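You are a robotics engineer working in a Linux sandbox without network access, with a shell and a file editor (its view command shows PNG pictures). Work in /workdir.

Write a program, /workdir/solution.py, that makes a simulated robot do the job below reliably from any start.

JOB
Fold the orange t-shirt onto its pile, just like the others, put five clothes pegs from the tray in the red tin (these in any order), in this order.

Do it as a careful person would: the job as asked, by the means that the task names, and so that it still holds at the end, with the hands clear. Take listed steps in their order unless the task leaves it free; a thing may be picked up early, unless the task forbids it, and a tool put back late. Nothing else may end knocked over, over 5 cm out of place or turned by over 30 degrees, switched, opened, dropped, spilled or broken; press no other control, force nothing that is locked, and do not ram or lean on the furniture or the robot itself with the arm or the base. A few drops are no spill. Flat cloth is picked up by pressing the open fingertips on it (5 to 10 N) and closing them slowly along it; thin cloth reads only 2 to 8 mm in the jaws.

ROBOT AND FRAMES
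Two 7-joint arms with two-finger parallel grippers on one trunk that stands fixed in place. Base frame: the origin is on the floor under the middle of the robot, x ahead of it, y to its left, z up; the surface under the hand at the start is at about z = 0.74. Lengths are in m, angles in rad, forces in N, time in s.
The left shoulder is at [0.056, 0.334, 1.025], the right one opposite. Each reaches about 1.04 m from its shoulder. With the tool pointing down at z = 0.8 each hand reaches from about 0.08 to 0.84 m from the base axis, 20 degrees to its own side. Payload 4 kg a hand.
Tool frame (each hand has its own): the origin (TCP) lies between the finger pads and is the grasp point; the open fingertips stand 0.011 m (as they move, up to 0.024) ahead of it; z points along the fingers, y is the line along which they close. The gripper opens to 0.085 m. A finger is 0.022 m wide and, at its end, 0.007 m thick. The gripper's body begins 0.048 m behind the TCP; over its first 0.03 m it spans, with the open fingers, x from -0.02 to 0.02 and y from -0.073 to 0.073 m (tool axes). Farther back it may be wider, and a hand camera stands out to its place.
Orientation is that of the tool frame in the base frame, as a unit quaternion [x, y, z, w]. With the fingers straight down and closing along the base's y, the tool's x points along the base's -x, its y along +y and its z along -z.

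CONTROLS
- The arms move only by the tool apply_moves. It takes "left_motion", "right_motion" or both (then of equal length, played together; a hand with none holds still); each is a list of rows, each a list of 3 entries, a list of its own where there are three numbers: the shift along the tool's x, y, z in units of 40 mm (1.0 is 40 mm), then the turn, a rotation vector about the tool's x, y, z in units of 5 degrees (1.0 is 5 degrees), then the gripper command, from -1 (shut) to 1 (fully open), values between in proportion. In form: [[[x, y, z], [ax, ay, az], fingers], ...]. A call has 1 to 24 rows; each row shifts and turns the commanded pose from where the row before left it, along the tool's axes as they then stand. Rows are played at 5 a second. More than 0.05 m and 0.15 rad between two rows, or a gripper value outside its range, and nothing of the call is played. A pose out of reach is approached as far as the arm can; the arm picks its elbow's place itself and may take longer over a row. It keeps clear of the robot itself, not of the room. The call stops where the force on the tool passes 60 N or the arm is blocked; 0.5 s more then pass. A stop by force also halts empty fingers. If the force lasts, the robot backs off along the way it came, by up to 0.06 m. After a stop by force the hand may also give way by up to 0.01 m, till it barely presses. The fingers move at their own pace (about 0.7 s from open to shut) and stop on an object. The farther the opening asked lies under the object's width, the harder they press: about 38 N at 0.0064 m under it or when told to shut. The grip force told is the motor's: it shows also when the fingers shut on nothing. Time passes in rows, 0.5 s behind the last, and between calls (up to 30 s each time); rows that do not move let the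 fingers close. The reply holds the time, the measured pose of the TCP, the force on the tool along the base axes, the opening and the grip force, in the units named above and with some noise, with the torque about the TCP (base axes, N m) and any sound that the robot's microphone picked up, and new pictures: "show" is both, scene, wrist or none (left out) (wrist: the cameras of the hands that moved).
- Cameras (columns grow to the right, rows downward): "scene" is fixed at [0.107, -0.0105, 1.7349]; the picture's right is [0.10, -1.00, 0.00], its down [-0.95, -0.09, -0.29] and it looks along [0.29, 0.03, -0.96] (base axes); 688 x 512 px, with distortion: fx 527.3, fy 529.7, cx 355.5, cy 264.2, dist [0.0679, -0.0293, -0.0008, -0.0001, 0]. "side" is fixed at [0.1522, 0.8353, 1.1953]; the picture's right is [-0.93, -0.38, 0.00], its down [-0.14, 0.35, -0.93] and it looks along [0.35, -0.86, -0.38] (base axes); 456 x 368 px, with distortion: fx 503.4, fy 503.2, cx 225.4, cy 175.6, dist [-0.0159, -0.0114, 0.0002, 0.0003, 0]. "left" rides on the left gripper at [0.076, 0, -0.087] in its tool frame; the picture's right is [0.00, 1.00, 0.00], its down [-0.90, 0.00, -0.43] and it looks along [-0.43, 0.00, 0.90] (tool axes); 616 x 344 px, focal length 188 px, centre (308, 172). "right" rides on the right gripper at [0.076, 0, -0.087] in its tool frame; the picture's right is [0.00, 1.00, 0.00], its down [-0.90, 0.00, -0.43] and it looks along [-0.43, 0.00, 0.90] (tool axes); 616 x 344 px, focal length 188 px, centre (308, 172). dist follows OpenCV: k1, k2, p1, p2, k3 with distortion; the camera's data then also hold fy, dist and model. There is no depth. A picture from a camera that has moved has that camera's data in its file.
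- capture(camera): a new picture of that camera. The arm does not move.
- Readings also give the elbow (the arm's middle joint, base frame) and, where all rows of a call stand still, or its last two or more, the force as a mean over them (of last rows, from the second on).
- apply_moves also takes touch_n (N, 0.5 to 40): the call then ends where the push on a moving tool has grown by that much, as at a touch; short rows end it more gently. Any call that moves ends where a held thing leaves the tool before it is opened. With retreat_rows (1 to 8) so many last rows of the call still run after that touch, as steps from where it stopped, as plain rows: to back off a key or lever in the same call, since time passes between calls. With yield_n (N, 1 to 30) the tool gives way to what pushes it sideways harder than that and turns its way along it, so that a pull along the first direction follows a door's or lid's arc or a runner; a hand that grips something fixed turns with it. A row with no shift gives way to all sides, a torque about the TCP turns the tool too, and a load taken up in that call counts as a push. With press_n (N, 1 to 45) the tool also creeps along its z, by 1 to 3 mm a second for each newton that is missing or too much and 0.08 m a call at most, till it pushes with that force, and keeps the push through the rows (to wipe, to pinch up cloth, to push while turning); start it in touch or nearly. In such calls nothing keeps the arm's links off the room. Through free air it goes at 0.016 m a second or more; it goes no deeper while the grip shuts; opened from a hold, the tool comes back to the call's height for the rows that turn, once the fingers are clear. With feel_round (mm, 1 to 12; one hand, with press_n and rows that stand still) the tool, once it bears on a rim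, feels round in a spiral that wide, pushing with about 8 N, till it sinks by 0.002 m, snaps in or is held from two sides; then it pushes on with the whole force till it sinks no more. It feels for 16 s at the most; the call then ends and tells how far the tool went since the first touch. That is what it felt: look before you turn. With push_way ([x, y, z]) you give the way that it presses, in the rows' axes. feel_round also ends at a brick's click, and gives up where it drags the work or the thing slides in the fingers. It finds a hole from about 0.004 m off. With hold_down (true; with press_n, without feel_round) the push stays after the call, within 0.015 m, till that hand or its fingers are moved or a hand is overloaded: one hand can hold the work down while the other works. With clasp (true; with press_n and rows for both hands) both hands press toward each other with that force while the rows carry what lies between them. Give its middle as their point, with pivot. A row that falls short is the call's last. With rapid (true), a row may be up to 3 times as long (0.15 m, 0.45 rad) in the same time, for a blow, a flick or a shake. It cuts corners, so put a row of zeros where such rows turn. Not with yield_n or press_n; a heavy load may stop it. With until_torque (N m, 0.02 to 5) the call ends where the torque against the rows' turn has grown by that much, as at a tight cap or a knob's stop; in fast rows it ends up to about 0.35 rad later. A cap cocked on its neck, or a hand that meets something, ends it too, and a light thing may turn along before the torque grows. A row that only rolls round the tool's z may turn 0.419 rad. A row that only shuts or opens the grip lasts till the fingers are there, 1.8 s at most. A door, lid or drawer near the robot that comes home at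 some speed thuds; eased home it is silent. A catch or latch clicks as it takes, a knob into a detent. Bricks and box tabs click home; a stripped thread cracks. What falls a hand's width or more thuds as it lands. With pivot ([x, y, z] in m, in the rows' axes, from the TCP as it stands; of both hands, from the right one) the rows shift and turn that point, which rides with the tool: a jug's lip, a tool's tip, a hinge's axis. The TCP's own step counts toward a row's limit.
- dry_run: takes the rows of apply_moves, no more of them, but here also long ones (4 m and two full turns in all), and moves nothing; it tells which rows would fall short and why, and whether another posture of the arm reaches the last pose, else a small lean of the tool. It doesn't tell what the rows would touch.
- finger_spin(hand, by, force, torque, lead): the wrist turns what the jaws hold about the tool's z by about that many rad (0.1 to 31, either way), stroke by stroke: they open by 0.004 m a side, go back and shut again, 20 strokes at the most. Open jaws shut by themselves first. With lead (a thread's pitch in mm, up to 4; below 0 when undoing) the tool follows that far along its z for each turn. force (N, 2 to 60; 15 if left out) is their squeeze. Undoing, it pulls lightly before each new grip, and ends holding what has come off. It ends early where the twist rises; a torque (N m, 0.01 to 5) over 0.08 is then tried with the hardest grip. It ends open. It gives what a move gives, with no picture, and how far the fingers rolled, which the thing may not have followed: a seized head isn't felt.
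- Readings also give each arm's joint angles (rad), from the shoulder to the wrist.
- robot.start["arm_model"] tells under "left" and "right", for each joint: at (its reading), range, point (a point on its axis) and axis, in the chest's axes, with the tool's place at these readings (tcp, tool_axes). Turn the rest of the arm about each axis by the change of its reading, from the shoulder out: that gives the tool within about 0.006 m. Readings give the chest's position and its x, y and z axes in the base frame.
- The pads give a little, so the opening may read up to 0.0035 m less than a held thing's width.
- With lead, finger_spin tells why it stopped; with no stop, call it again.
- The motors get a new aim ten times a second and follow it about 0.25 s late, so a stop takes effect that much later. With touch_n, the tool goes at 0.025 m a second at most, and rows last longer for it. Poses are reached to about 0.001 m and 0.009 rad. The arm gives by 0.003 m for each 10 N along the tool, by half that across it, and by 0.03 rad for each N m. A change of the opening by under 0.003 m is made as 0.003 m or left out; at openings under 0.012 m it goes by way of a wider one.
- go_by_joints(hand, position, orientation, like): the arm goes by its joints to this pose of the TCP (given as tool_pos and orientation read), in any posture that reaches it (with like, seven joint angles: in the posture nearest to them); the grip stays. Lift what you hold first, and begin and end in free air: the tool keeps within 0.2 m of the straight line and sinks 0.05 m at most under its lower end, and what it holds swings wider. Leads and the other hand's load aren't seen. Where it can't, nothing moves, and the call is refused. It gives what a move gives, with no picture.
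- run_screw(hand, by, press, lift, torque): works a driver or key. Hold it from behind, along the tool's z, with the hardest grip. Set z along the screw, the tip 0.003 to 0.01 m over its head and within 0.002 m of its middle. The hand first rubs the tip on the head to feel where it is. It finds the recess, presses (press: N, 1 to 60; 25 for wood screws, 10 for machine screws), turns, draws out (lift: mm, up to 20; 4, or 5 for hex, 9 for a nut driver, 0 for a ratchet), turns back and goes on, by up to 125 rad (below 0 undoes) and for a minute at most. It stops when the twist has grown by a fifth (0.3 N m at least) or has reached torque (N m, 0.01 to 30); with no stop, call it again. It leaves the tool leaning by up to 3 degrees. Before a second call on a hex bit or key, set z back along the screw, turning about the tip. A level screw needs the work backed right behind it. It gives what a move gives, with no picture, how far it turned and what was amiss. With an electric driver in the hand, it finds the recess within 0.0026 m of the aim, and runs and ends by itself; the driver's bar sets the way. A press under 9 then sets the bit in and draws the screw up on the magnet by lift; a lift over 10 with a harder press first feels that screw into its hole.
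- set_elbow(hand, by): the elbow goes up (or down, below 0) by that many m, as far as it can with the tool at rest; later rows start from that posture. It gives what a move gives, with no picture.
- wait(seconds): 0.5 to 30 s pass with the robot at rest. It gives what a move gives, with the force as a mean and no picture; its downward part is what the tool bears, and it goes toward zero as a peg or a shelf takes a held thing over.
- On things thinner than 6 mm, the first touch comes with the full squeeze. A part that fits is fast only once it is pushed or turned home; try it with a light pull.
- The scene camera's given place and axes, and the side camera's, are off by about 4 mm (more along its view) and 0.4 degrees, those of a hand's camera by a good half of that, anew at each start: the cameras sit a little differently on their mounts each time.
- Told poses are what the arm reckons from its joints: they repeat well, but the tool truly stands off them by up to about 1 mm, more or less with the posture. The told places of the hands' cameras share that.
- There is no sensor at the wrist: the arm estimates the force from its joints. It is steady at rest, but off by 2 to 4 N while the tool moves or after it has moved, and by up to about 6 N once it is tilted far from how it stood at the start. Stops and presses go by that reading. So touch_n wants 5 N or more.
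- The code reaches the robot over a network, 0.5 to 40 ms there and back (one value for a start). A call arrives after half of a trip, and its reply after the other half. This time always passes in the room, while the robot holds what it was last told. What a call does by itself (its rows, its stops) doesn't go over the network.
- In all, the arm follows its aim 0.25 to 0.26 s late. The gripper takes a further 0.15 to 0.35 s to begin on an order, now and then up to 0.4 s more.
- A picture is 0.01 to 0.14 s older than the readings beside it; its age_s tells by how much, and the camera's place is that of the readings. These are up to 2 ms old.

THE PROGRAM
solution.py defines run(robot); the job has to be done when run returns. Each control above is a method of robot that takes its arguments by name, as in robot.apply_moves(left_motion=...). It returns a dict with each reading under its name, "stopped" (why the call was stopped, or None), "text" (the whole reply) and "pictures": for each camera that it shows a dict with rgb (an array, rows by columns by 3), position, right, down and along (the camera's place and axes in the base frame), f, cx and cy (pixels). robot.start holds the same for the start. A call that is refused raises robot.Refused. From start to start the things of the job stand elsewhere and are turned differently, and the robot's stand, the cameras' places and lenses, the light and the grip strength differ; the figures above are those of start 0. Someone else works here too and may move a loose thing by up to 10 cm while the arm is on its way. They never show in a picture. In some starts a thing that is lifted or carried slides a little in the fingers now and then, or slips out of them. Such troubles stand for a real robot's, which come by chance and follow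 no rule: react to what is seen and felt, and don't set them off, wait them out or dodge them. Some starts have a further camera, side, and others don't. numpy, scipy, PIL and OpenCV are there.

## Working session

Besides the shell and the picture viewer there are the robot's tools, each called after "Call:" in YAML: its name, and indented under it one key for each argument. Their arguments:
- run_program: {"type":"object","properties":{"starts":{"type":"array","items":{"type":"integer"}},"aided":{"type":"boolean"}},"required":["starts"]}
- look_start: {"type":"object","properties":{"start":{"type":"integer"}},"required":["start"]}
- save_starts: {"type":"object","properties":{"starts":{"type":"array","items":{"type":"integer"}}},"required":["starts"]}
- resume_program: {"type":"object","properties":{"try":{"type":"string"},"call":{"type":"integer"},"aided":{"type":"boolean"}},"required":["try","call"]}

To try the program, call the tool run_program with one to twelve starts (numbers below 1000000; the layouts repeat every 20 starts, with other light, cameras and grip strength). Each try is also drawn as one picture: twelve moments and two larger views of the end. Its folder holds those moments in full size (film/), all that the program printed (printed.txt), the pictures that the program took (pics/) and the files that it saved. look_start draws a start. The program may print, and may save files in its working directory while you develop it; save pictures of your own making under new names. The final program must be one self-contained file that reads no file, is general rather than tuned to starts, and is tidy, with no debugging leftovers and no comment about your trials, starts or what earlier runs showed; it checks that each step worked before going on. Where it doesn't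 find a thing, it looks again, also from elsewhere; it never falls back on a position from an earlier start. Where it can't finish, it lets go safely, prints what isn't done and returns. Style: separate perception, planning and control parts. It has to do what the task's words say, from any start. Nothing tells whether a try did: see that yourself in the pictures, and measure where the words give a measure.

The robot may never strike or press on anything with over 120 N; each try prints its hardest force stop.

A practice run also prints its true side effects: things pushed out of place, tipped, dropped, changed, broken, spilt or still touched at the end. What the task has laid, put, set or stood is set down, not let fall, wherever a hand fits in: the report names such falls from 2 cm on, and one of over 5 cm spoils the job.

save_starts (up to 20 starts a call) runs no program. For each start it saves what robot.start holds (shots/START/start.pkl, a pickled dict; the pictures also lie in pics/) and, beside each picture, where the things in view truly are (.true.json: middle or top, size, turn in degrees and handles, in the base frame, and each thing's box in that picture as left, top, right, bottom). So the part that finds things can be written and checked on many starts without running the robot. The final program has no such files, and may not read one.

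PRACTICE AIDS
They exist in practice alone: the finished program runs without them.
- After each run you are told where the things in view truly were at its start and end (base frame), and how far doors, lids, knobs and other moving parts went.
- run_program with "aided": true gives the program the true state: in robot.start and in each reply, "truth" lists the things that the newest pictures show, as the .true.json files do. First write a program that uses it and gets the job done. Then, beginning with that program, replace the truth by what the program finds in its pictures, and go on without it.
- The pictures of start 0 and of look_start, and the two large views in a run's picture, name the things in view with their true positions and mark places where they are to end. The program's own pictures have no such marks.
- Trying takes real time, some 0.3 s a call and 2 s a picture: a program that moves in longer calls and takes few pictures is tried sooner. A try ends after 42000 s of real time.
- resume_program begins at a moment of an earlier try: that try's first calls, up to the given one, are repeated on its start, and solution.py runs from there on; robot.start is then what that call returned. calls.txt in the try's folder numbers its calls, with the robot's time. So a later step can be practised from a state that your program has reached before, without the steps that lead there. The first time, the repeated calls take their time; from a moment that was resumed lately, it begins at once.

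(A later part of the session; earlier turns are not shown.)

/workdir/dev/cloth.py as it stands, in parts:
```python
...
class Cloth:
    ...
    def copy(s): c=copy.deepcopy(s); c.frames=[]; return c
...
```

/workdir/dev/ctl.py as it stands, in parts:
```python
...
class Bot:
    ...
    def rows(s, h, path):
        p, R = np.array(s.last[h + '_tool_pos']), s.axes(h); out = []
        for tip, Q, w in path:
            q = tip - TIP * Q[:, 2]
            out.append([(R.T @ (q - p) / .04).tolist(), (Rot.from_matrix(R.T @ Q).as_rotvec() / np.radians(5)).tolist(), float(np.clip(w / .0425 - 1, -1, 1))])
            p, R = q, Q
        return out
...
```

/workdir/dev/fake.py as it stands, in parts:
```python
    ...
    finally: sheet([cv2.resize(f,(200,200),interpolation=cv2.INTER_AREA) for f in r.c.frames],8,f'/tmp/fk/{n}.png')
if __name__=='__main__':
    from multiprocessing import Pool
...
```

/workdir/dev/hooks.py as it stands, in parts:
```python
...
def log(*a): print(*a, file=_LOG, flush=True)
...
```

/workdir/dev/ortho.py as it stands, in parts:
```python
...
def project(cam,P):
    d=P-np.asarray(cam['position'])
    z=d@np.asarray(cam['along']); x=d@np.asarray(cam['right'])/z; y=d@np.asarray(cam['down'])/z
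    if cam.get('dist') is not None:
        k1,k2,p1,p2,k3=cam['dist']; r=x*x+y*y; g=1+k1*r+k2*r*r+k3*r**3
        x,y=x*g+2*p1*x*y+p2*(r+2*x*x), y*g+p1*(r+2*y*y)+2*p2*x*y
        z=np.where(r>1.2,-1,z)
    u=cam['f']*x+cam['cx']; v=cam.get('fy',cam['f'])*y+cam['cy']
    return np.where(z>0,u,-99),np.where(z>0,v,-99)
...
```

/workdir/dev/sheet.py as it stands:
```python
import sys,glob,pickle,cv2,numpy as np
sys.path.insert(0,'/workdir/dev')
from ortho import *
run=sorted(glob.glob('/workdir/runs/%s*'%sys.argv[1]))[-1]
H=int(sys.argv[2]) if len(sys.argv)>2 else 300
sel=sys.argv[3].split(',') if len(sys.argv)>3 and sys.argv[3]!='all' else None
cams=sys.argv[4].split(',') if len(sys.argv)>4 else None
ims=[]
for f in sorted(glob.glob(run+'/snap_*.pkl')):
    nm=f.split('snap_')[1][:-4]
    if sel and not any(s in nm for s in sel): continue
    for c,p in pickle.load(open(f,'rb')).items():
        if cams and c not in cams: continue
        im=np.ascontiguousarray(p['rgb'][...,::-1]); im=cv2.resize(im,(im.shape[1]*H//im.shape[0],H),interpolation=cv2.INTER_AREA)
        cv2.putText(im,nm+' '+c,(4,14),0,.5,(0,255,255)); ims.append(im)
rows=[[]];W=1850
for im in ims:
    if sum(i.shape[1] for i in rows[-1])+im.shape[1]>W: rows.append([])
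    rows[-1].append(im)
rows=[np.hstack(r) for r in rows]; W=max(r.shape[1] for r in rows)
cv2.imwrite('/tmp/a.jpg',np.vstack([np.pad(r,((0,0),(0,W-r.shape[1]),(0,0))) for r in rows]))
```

View /workdir/runs/007_start0/film.png

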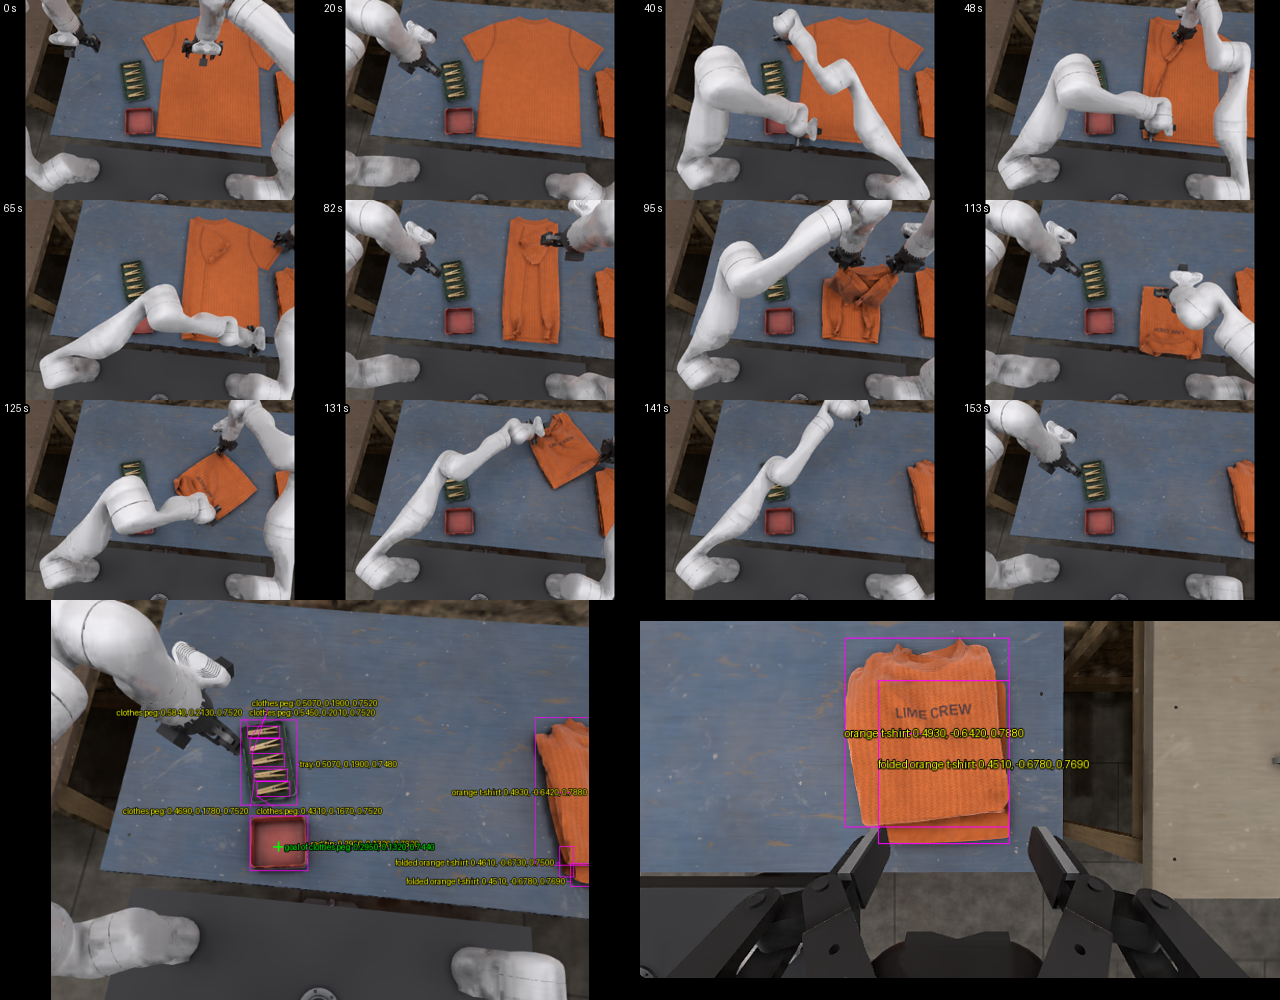

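```bash
cd /workdir; cat dev/ortho.py; cat > dev/looks.py <<'E'
# looks.py RUNPREFIX stage : top views (ortho) of the look pictures after a stage, all starts
import sys,glob,pickle,cv2,numpy as np,re
sys.path.insert(0,'/workdir'); 
def top(pics,z,ctr,span=(.8,.56),px=.0016):
    X=ctr[0]+span[0]/2-np.arange(0,span[0],px); Y=ctr[1]+span[1]/2-np.arange(0,span[1],px)
    G=np.stack(np.broadcast_arrays(X[:,None],Y[None,:],z),-1); acc=0; W=1e-12
    for p in pics:
        r=G-np.array(p['position']); d=np.maximum(r@p['along'],1e-6)
        c=(p['f']*(r@p['right'])/d+p['cx']-.5).astype('f4'); w=(p['f']*(r@p['down'])/d+p['cy']-.5).astype('f4')
        half=np.array([(0,.63),(.46,.63),(.44,.48),(.3,.32),(.3,.09),(.51,.07),(.74,.34),(.95,.39),(1.7,.8),(1.7,1),(0,1)]); m=np.ones(p['rgb'].shape[:2],'f4')
        for s in(1,-1): cv2.fillPoly(m,[(half*(s,1)*p['f']+(p['cx'],p['cy'])).astype('i4')],0)
        k=(cv2.remap(m,c,w,cv2.INTER_LINEAR)>.99)*(-r[...,2]/np.linalg.norm(r,axis=-1))**24
        acc=acc+k[...,None]*cv2.remap(p['rgb'][...,::-1].astype('f4'),c,w,cv2.INTER_CUBIC); W=W+k
    im=np.clip(acc/W[...,None],0,255).astype('u1').copy()
    for x in np.arange(0,1.3,.1):
        i=int((X[0]-x)/px)
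        if 0<=i<len(X): cv2.putText(im,'-%.1f'%x,(0,i+3),0,.35,(255,255,255))
    for y in np.arange(-1.1,.6,.1):
        j=int((Y[0]-y)/px)
        if 0<=j<len(Y): cv2.putText(im,'|%.1f'%y,(j-1,len(X)-3),0,.35,(255,255,255))
    return im
def groups(run):
    out=[];prev=None
    for f in sorted(glob.glob(run+'/snap_*.pkl')):
        if f.endswith('look.pkl'):
            if prev!='look': out.append([])
            out[-1]+=list(pickle.load(open(f,'rb')).values()); prev='look'
        else: prev=None
    return out
if __name__=='__main__':
    runs=sorted(glob.glob('/workdir/runs/%s*'%sys.argv[1]),key=lambda r:int(r.split('start')[1])); k=int(sys.argv[2]); z=float(sys.argv[3]); span=eval(sys.argv[4]); ims=[]
    for run in runs:
        g=groups(run); L=[l for l in open(run+'/log.txt') if l.startswith('LOOK')]
        try: p=g[k]; ctr=[float(x) for x in re.search(r'\[(.*?)\]',L[k]).group(1).split()]
        except IndexError: continue
        im=top(p,z,ctr,span,float(sys.argv[5]) if len(sys.argv)>5 else .0016); cv2.putText(im,run.split('/')[-1],(30,12),0,.45,(0,255,255)); ims.append(im)
    n=max(1,1900//ims[0].shape[1]); n=min(n,len(ims)); n=3 if n in(4,5) and len(ims)==6 else n
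    ims+=[ims[0]*0]*(-len(ims)%n)
    cv2.imwrite('/tmp/a.jpg',np.vstack([np.hstack(ims[i:i+n]) for i in range(0,len(ims),n)]))
E
python3 dev/looks.py 007 2 .747 "(.8,.42)" .0014
```

```text
import numpy as np, cv2
def project(cam,P):
    d=P-np.asarray(cam['position'])
    z=d@np.asarray(cam['along']); x=d@np.asarray(cam['right'])/z; y=d@np.asarray(cam['down'])/z
    if cam.get('dist') is not None:
        k1,k2,p1,p2,k3=cam['dist']; r=x*x+y*y; g=1+k1*r+k2*r*r+k3*r**3
        x,y=x*g+2*p1*x*y+p2*(r+2*x*x), y*g+p1*(r+2*y*y)+2*p2*x*y
        z=np.where(r>1.2,-1,z)
    u=cam['f']*x+cam['cx']; v=cam.get('fy',cam['f'])*y+cam['cy']
    return np.where(z>0,u,-99),np.where(z>0,v,-99)
def ortho(cam,z,x0,x1,y0,y1,res=0.001,grid=0.05):
    xs=np.arange(x1,x0,-res); ys=np.arange(y1,y0,-res)
    X,Y=np.meshgrid(xs,ys,indexing='ij')
    u,v=project(cam,np.stack([X,Y,X*0+z],-1))
    im=cv2.remap(np.ascontiguousarray(cam['rgb'][...,::-1]),(u-.5).astype('f4'),(v-.5).astype('f4'),cv2.INTER_CUBIC)
    if grid:
      for x in np.arange(np.ceil(x0/grid)*grid,x1,grid):
        for y in np.arange(np.ceil(y0/grid)*grid,y1,grid):
            cv2.circle(im,(int(round((y1-y)/res)),int(round((x1-x)/res))),1,(255,255,255),-1)
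        cv2.putText(im,'%.2f'%x,(0,int((x1-x)/res)+4),0,.35,(0,255,255))
      for y in np.arange(np.ceil(y0/grid)*grid,y1,grid*2):
        cv2.putText(im,'%.2f'%y,(int((y1-y)/res)-16,10),0,.35,(0,255,255))
    return im
```

View /tmp/a.jpg

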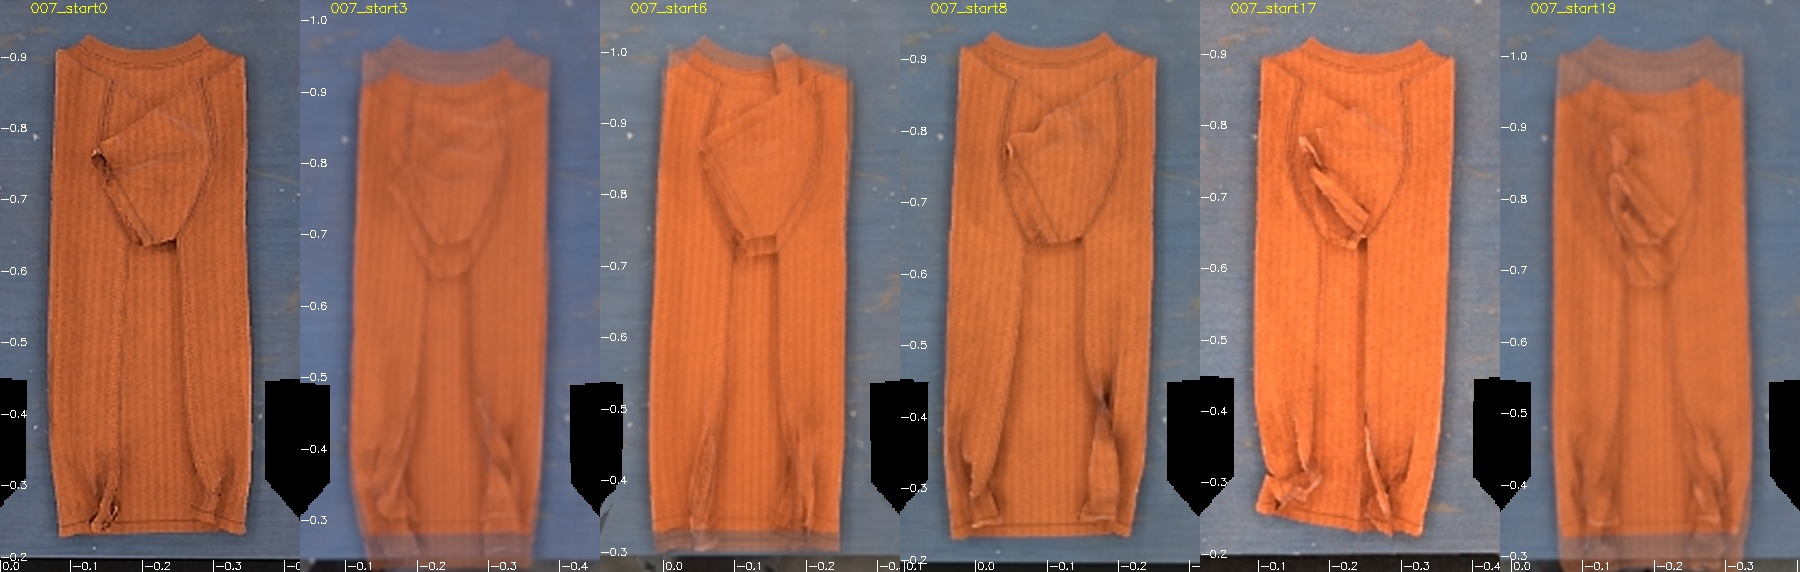

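```bash
cd /workdir; grep -H "^LOOK\|^spun\|  ! \|MISS" runs/007_start{3,6,8,17,19}/log.txt | grep -v "force on the tool changed" | sed 's/runs.007_//;s/.log.txt//' | cut -c1-260; python3 dev/looks.py 007 3 .755 "(.5,.42)" .0007; cp /tmp/a.jpg /tmp/b.jpg;  python3 dev/looks.py 007 4 .79 "(.5,.42)" .0007
```

```text
start3:LOOK mid [ 0.532 -0.752] yaw 4.0 0.360 x 0.287 flanks 0.140 -0.139 area 0.0955 hidden 0.02
start3:LOOK mid [ 0.627 -0.361] yaw -1.4 0.696 x 0.513 flanks 0.251 -0.136 area 0.2725 hidden 0.00
start3:LOOK mid [ 0.629 -0.246] yaw -1.7 0.695 x 0.273 flanks 0.133 -0.133 area 0.1779 hidden 0.00
start3:LOOK mid [ 0.575 -0.244] yaw -1.0 0.705 x 0.269 flanks 0.132 -0.131 area 0.1779 hidden 0.00
start3:LOOK mid [ 0.361 -0.239] yaw -1.6 0.277 x 0.285 flanks 0.139 -0.140 area 0.0754 hidden 0.00
start3:spun -141.3864916552147 -174.3864916552147
start3:pinch        t=117.8 real=2248 | l [0.302, -0.198, 0.887] MISS 0.214 q=[1.185, 0.539, 0.126, 1.653, -0.22, 0.635, -2.182] F=[0.1, 0.0, -2.1] w=0.0652 g=0 | r [0.414, -0.242, 0.866] MISS 0.180 q=[0.024, 0.33, -0.298, 2.059, 0.183, 0.719, 0.962] F=[0.4, -
start3:     ! stopped in row 16 (right hand): the arm was blocked (hand on the other arm); the commanded pose is now the measured one
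start3:pinch        t=119.2 real=2252 | l [0.286, -0.225, 0.82] MISS 0.140 q=[1.306, 0.682, 0.208, 1.655, -0.311, 0.506, -2.426] F=[-2.5, 0.0, -0.3] w=0.0652 g=0 | r [0.405, -0.24, 0.79] MISS 0.127 q=[0.04, 0.555, -0.312, 2.047, 0.3, 0.649, 0.998] F=[1.6, 2.0,
start3:     ! stopped in row 5 (left hand): the force on the tool passed its limit at 62 N (the readings are from after the stop) (hand on the other arm); the commanded pose is now the measured one
start3:LOOK mid [ 0.533 -0.752] yaw 4.2 0.345 x 0.271 flanks 0.131 -0.132 area 0.0866 hidden 0.02
start6:LOOK mid [ 0.555 -0.61 ] yaw 14.3 0.364 x 0.291 flanks 0.141 -0.140 area 0.0975 hidden 0.00
start6:let_go       t=49.8 real=1037 | r [0.337, -0.045, 0.755] MISS 0.099 q=[-0.442, 1.155, -1.031, 2.37, -0.853, -0.284, 2.302] F=[-0.4, 1.0, 1.2] w=0.0302 g=0 | l [0.855, -0.18, 0.757] MISS 0.098 q=[0.581, 1.566, 0.211, 0.031, -0.183, 0.866, -0.937] F=[0.0,
start6:     ! left hand out of reach, approached as far as the arm can: row 6 (row 6: joint 4 at its end (1 is at the shoulder); short by 0.008 m and 0.0 rad)
start6:LOOK mid [ 0.673 -0.224] yaw -1.5 0.690 x 0.490 flanks 0.239 -0.131 area 0.2589 hidden 0.00
start6:LOOK mid [ 0.673 -0.121] yaw -1.5 0.692 x 0.281 flanks 0.136 -0.134 area 0.1805 hidden 0.00
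start6:LOOK mid [ 0.647 -0.121] yaw -1.4 0.699 x 0.279 flanks 0.137 -0.135 area 0.1846 hidden 0.00
start6:LOOK mid [ 0.408 -0.113] yaw -0.9 0.324 x 0.303 flanks 0.150 -0.149 area 0.0883 hidden 0.00
start6:spun -164.808479575819 -164.808479575819
start6:     ! left hand out of reach, approached as far as the arm can: row 9 (row 9: joint 4 at its end (1 is at the shoulder); short by 0.009 m and 0.0 rad)
start6:LOOK mid [ 0.561 -0.613] yaw 12.6 0.444 x 0.317 flanks 0.152 -0.156 area 0.1254 hidden 0.05
start8:LOOK mid [ 0.444 -0.546] yaw 2.2 0.366 x 0.297 flanks 0.144 -0.142 area 0.1003 hidden 0.02
start8:LOOK mid [ 0.581 -0.217] yaw -1.2 0.708 x 0.519 flanks 0.257 -0.135 area 0.2818 hidden 0.00
start8:LOOK mid [ 0.584 -0.104] yaw -1.5 0.711 x 0.291 flanks 0.142 -0.141 area 0.1929 hidden 0.00
start8:LOOK mid [ 0.319 -0.094] yaw -2.6 0.398 x 0.305 flanks 0.150 -0.148 area 0.1059 hidden 0.00
start8:spun -169.23562034376516 -175.23562034376516
start8:LOOK mid [ 0.457 -0.548] yaw 2.1 0.382 x 0.307 flanks 0.150 -0.150 area 0.1098 hidden 0.00
start17:LOOK mid [ 0.499 -0.751] yaw 6.9 0.365 x 0.289 flanks 0.140 -0.139 area 0.0965 hidden 0.01
start17:LOOK mid [ 0.581 -0.353] yaw -0.8 0.694 x 0.524 flanks 0.260 -0.140 area 0.2792 hidden 0.00
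start17:pinch        t=65.7 real=1085 | l [0.245, -0.474, 0.846] MISS 0.097 q=[1.056, 1.03, -0.471, 1.115, 0.374, 0.4, 0.113] F=[1.7, 0.8, -0.6] w=0.0504 g=0 | r [0.749, -0.597, 0.844] MISS 0.102 q=[-0.332, 1.173, 0.218, 0.436, -0.209, 1.433, 0.068] F=[-2.2, -
start17:     ! right hand out of reach, approached as far as the arm can: row 19 (row 19: the arm would meet the other arm; short by 0.008 m and 0.0 rad)
start17:     ! right hand out of reach, approached as far as the arm can: row 10 (row 10: joint 4 at its end (1 is at the shoulder); short by 0.009 m and 0.0 rad)
start17:LOOK mid [ 0.576 -0.228] yaw -2.0 0.694 x 0.278 flanks 0.135 -0.137 area 0.1786 hidden 0.00
start17:LOOK mid [ 0.32  -0.223] yaw -2.1 0.347 x 0.290 flanks 0.144 -0.143 area 0.0938 hidden 0.00
start17:spun -145.9708582670266 -170.9708582670266
start17:pinch        t=118.0 real=2621 | l [0.171, -0.305, 0.855] MISS 0.109 q=[1.494, 0.707, 0.173, 1.457, -0.197, 0.654, -2.684] F=[1.0, 0.4, -1.3] w=0.0604 g=0 | r [0.484, -0.113, 0.842] MISS 0.097 q=[0.258, 0.618, -0.332, 1.662, 0.248, 0.904, 0.852] F=[-3.
start17:     ! left hand out of reach, approached as far as the arm can: row 18 (row 18: the arm would meet the robot's body; short by 0.028 m and 0.087 rad)
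start17:LOOK mid [ 0.519 -0.741] yaw 7.5 0.419 x 0.305 flanks 0.147 -0.148 area 0.1147 hidden 0.00
start19:LOOK mid [ 0.517 -0.665] yaw -1.6 0.362 x 0.288 flanks 0.140 -0.141 area 0.0966 hidden 0.00
start19:LOOK mid [ 0.683 -0.311] yaw -0.1 0.706 x 0.521 flanks 0.257 -0.133 area 0.2831 hidden 0.00
start19:LOOK mid [ 0.679 -0.194] yaw 0.7 0.696 x 0.281 flanks 0.134 -0.136 area 0.1845 hidden 0.00
start19:LOOK mid [ 0.617 -0.194] yaw 0.8 0.701 x 0.281 flanks 0.135 -0.135 area 0.1825 hidden 0.00
start19:LOOK mid [ 0.401 -0.197] yaw 1.3 0.278 x 0.304 flanks 0.147 -0.150 area 0.0790 hidden 0.00
start19:spun -160.9152459151701 -182.9152459151701
start19:pinch        t=123.2 real=2232 | l [0.342, -0.161, 0.888] MISS 0.223 q=[1.133, 0.52, 0.187, 1.681, -0.278, 0.658, -1.988] F=[1.9, -1.6, 0.3] w=0.0764 g=0 | r [0.428, -0.226, 0.861] MISS 0.208 q=[0.049, 0.463, -0.419, 1.892, 0.339, 0.92, 0.824] F=[-0.6,
start19:     ! stopped in row 15 (right hand): the arm was blocked (hand on the other arm); the commanded pose is now the measured one
start19:pinch        t=124.7 real=2236 | l [0.331, -0.211, 0.811] MISS 0.125 q=[1.269, 0.709, 0.271, 1.648, -0.401, 0.503, -2.3] F=[0.7, -1.3, 0.0] w=0.0749 g=0 | r [0.427, -0.239, 0.785] MISS 0.169 q=[0.087, 0.677, -0.389, 1.862, 0.456, 0.894, 0.876] F=[-0.6,
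start19:     ! stopped in row 5 (right hand): the arm was blocked (hand on the other arm); the commanded pose is now the measured one
start19:transfer     t=126.0 real=2255 | l [0.351, -0.228, 0.786] MISS 0.078 q=[1.271, 0.782, 0.284, 1.625, -0.466, 0.417, -2.368] F=[-0.8, 0.4, 0.6] w=0.0433 g=0 | r [0.425, -0.244, 0.773] MISS 0.285 q=[0.061, 0.721, -0.45, 1.871, 0.559, 0.902, 0.857] F=[1.2,
start19:     ! stopped in row 4 (left hand): the force on the tool passed its limit at 64 N (the readings are from after the stop) (hand on the other arm); the commanded pose is now the measured one
start19:LOOK mid [ 0.518 -0.665] yaw -1.5 0.347 x 0.272 flanks 0.134 -0.133 area 0.0879 hidden 0.02
```

View /tmp/b.jpg

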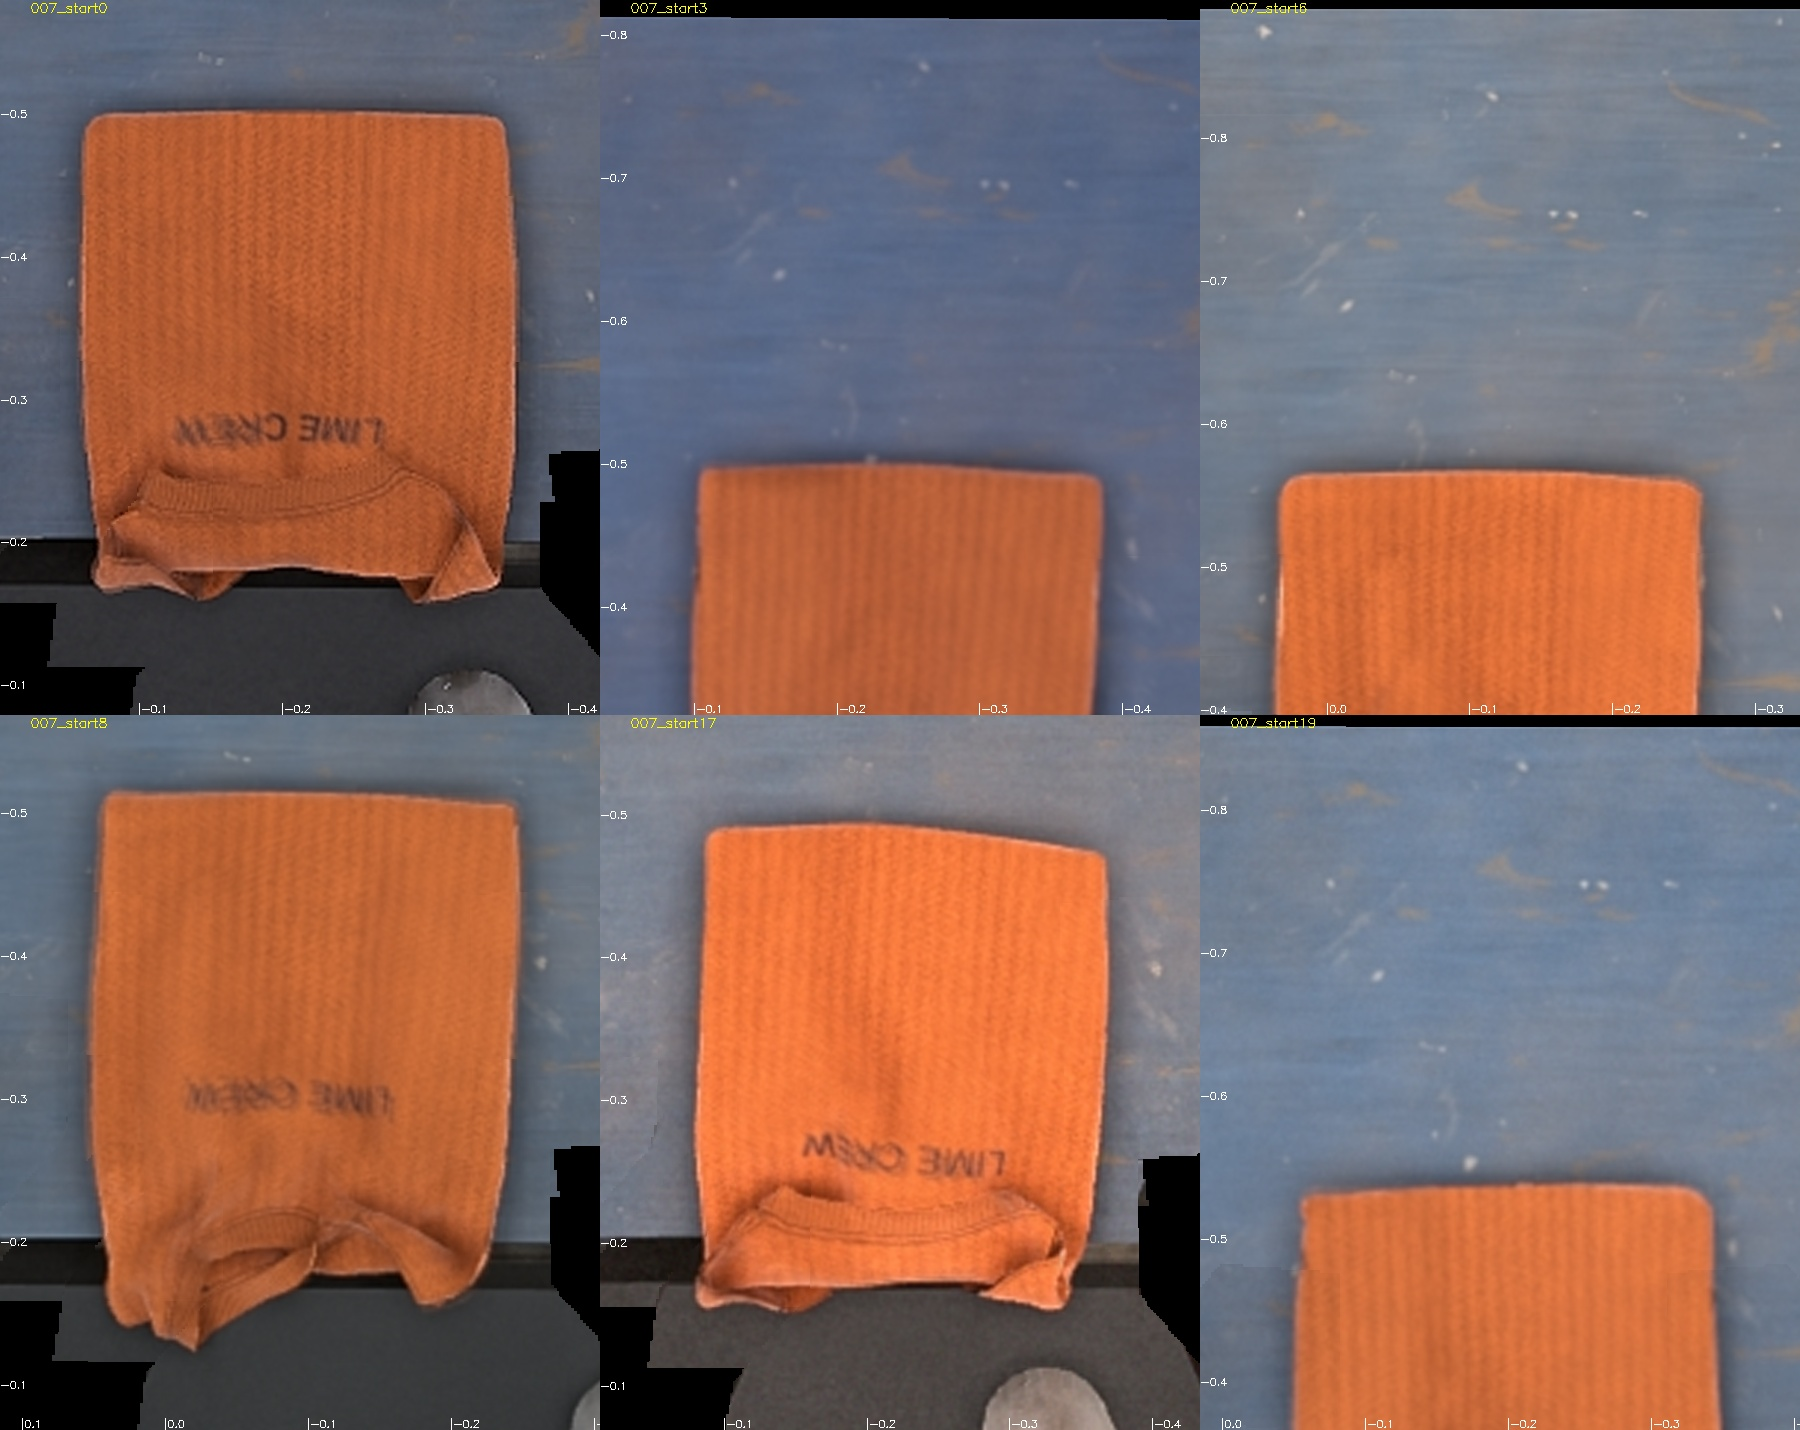

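View /tmp/a.jpg

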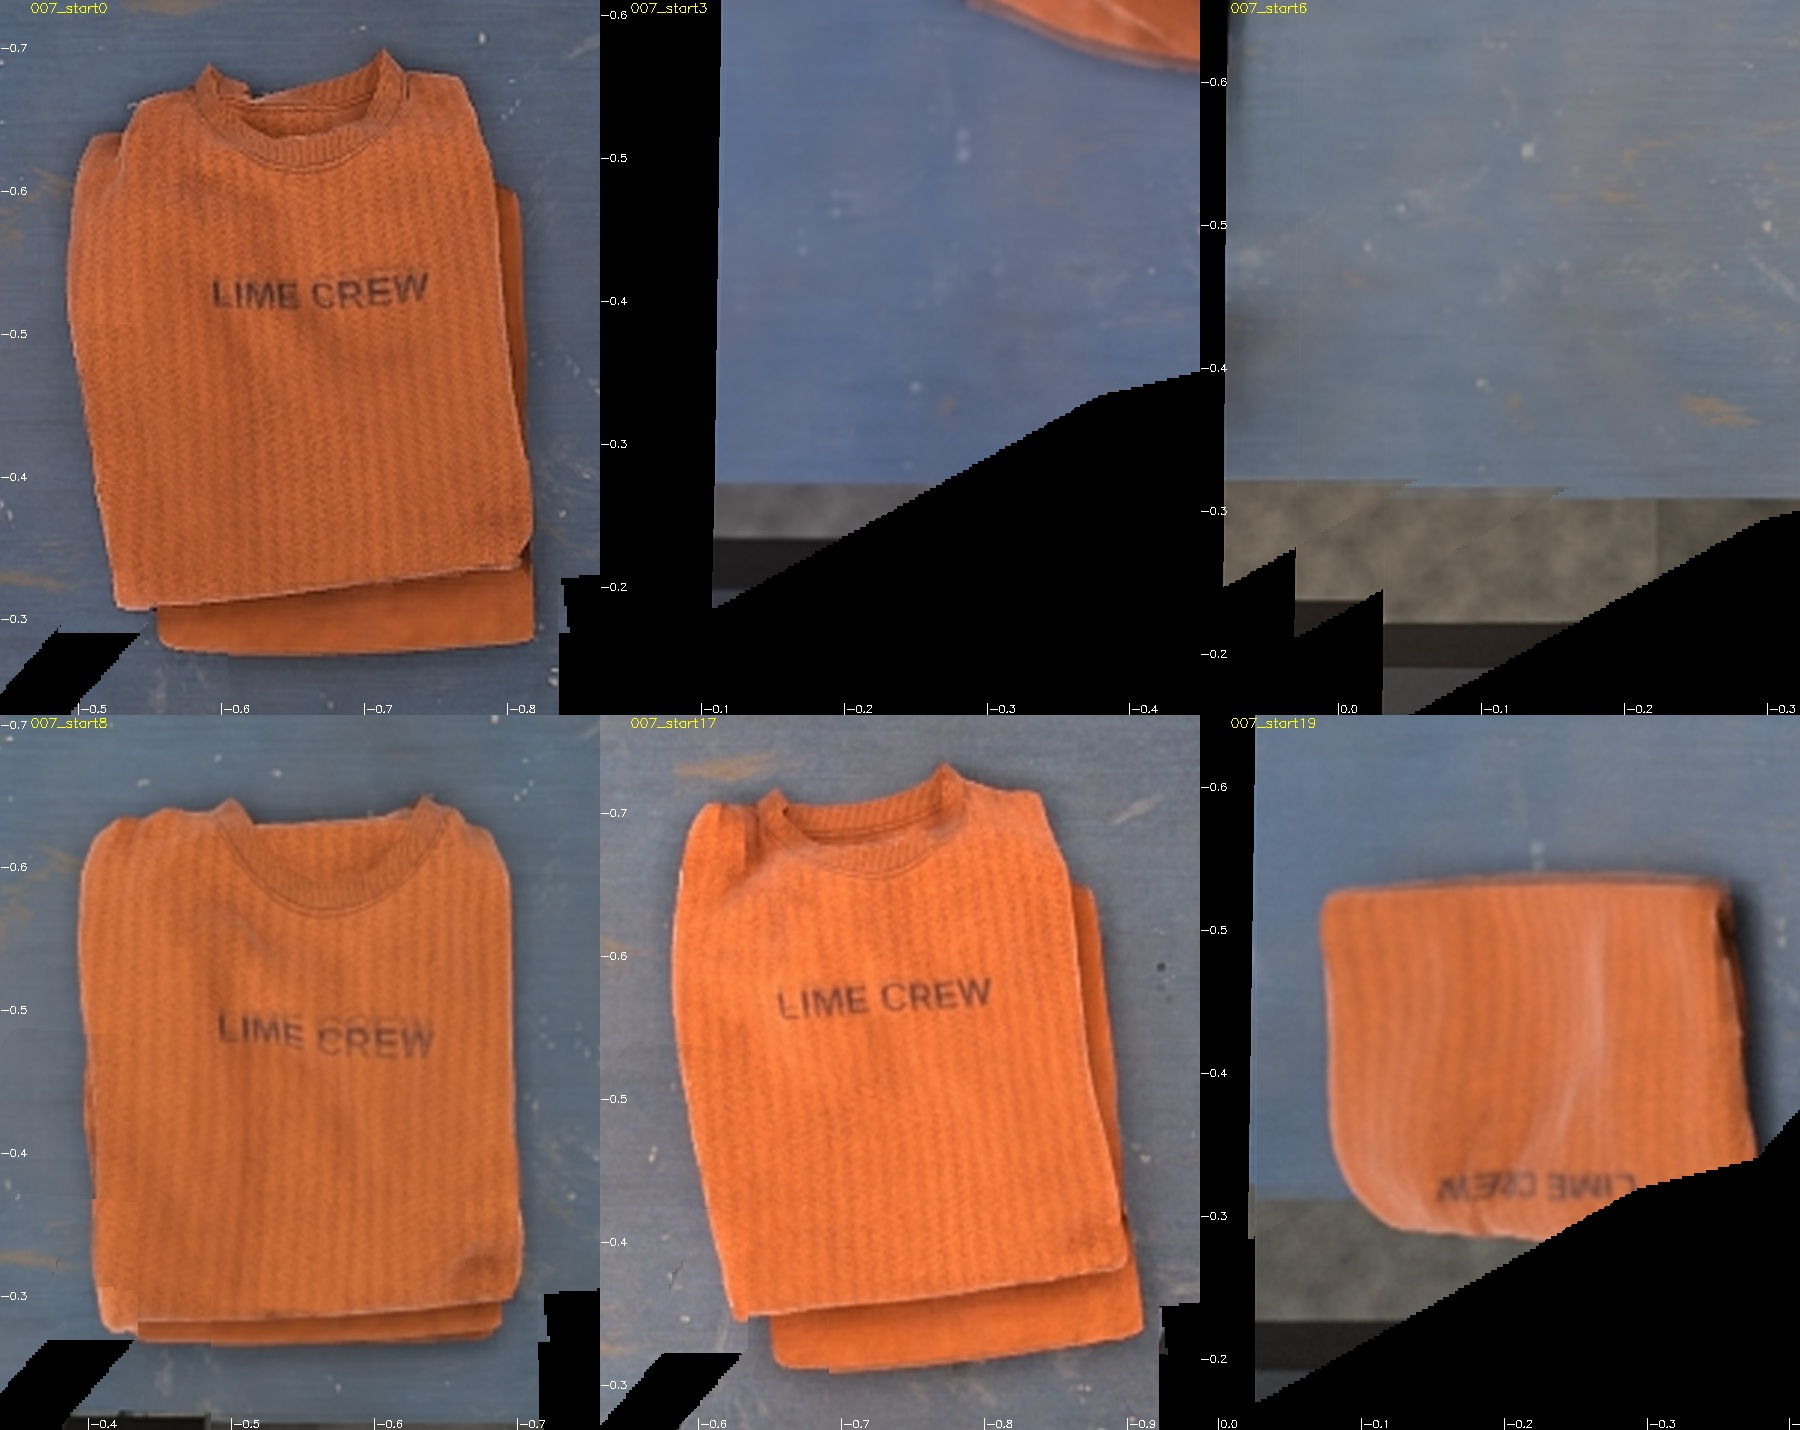

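```bash
cd /workdir; python3 dev/sheet.py 007_start0 330 14_,15_,16_ side,right,scene
```

```text
(no output)
```

View /tmp/a.jpg

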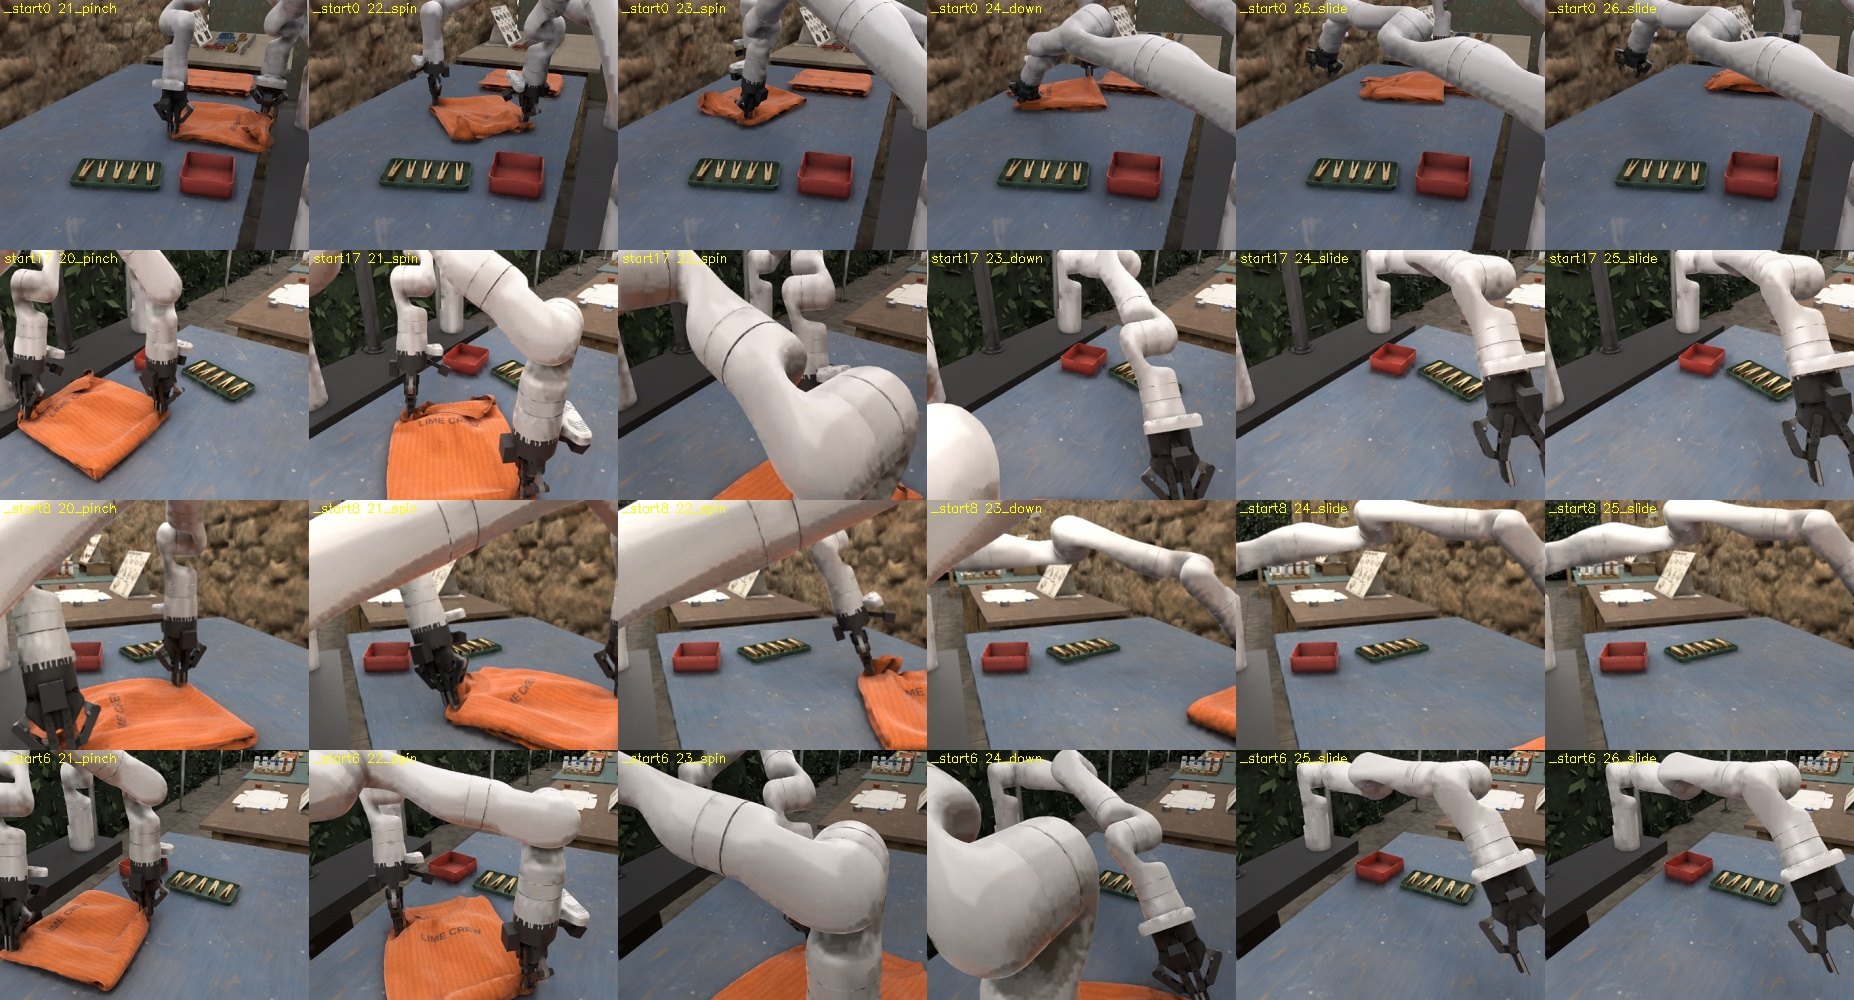

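```bash
cd /workdir; cat > dev/row.py <<'E'
# row.py RUNS(comma) height names cam [crop x0,x1,y0,y1 fractions]: one row per run
import sys,glob,pickle,cv2,numpy as np
H=int(sys.argv[2]); rows=[]; cr=eval(sys.argv[5]) if len(sys.argv)>5 else (0,1,0,1)
for r in sys.argv[1].split(','):
    run=sorted(glob.glob('/workdir/runs/%s'%r))[-1]; ims=[]; fs=sorted(glob.glob(run+'/snap_*.pkl'))
    sel=sys.argv[3]
    if sel[0]=='[': fs=eval('[f for f in fs if "look" not in f]'+sel)
    else: fs=[f for f in fs if any(s in f.split('snap_')[1] for s in sel.split(','))]
    for f in fs:
        d=pickle.load(open(f,'rb'))
        for cam in sys.argv[4].split(','):
            if cam not in d: continue
            im=d[cam]['rgb'][...,::-1]; h,w=im.shape[:2]; im=np.ascontiguousarray(im[int(cr[2]*h):int(cr[3]*h),int(cr[0]*w):int(cr[1]*w)])
            im=cv2.resize(im,(im.shape[1]*H//im.shape[0],H),interpolation=cv2.INTER_AREA); cv2.putText(im,r[-7:]+' '+f.split('snap_')[1][:-4],(4,12),0,.42,(0,255,255)); ims.append(im)
    if ims: rows.append(np.hstack(ims))
W=max(r.shape[1] for r in rows); cv2.imwrite('/tmp/a.jpg',np.vstack([np.pad(r,((0,0),(0,W-r.shape[1]),(0,0))) for r in rows]))
E
python3 dev/row.py 007_start0,007_start17,007_start8,007_start6 250 "[-7:-1]" side
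```

```text
(no output)
```

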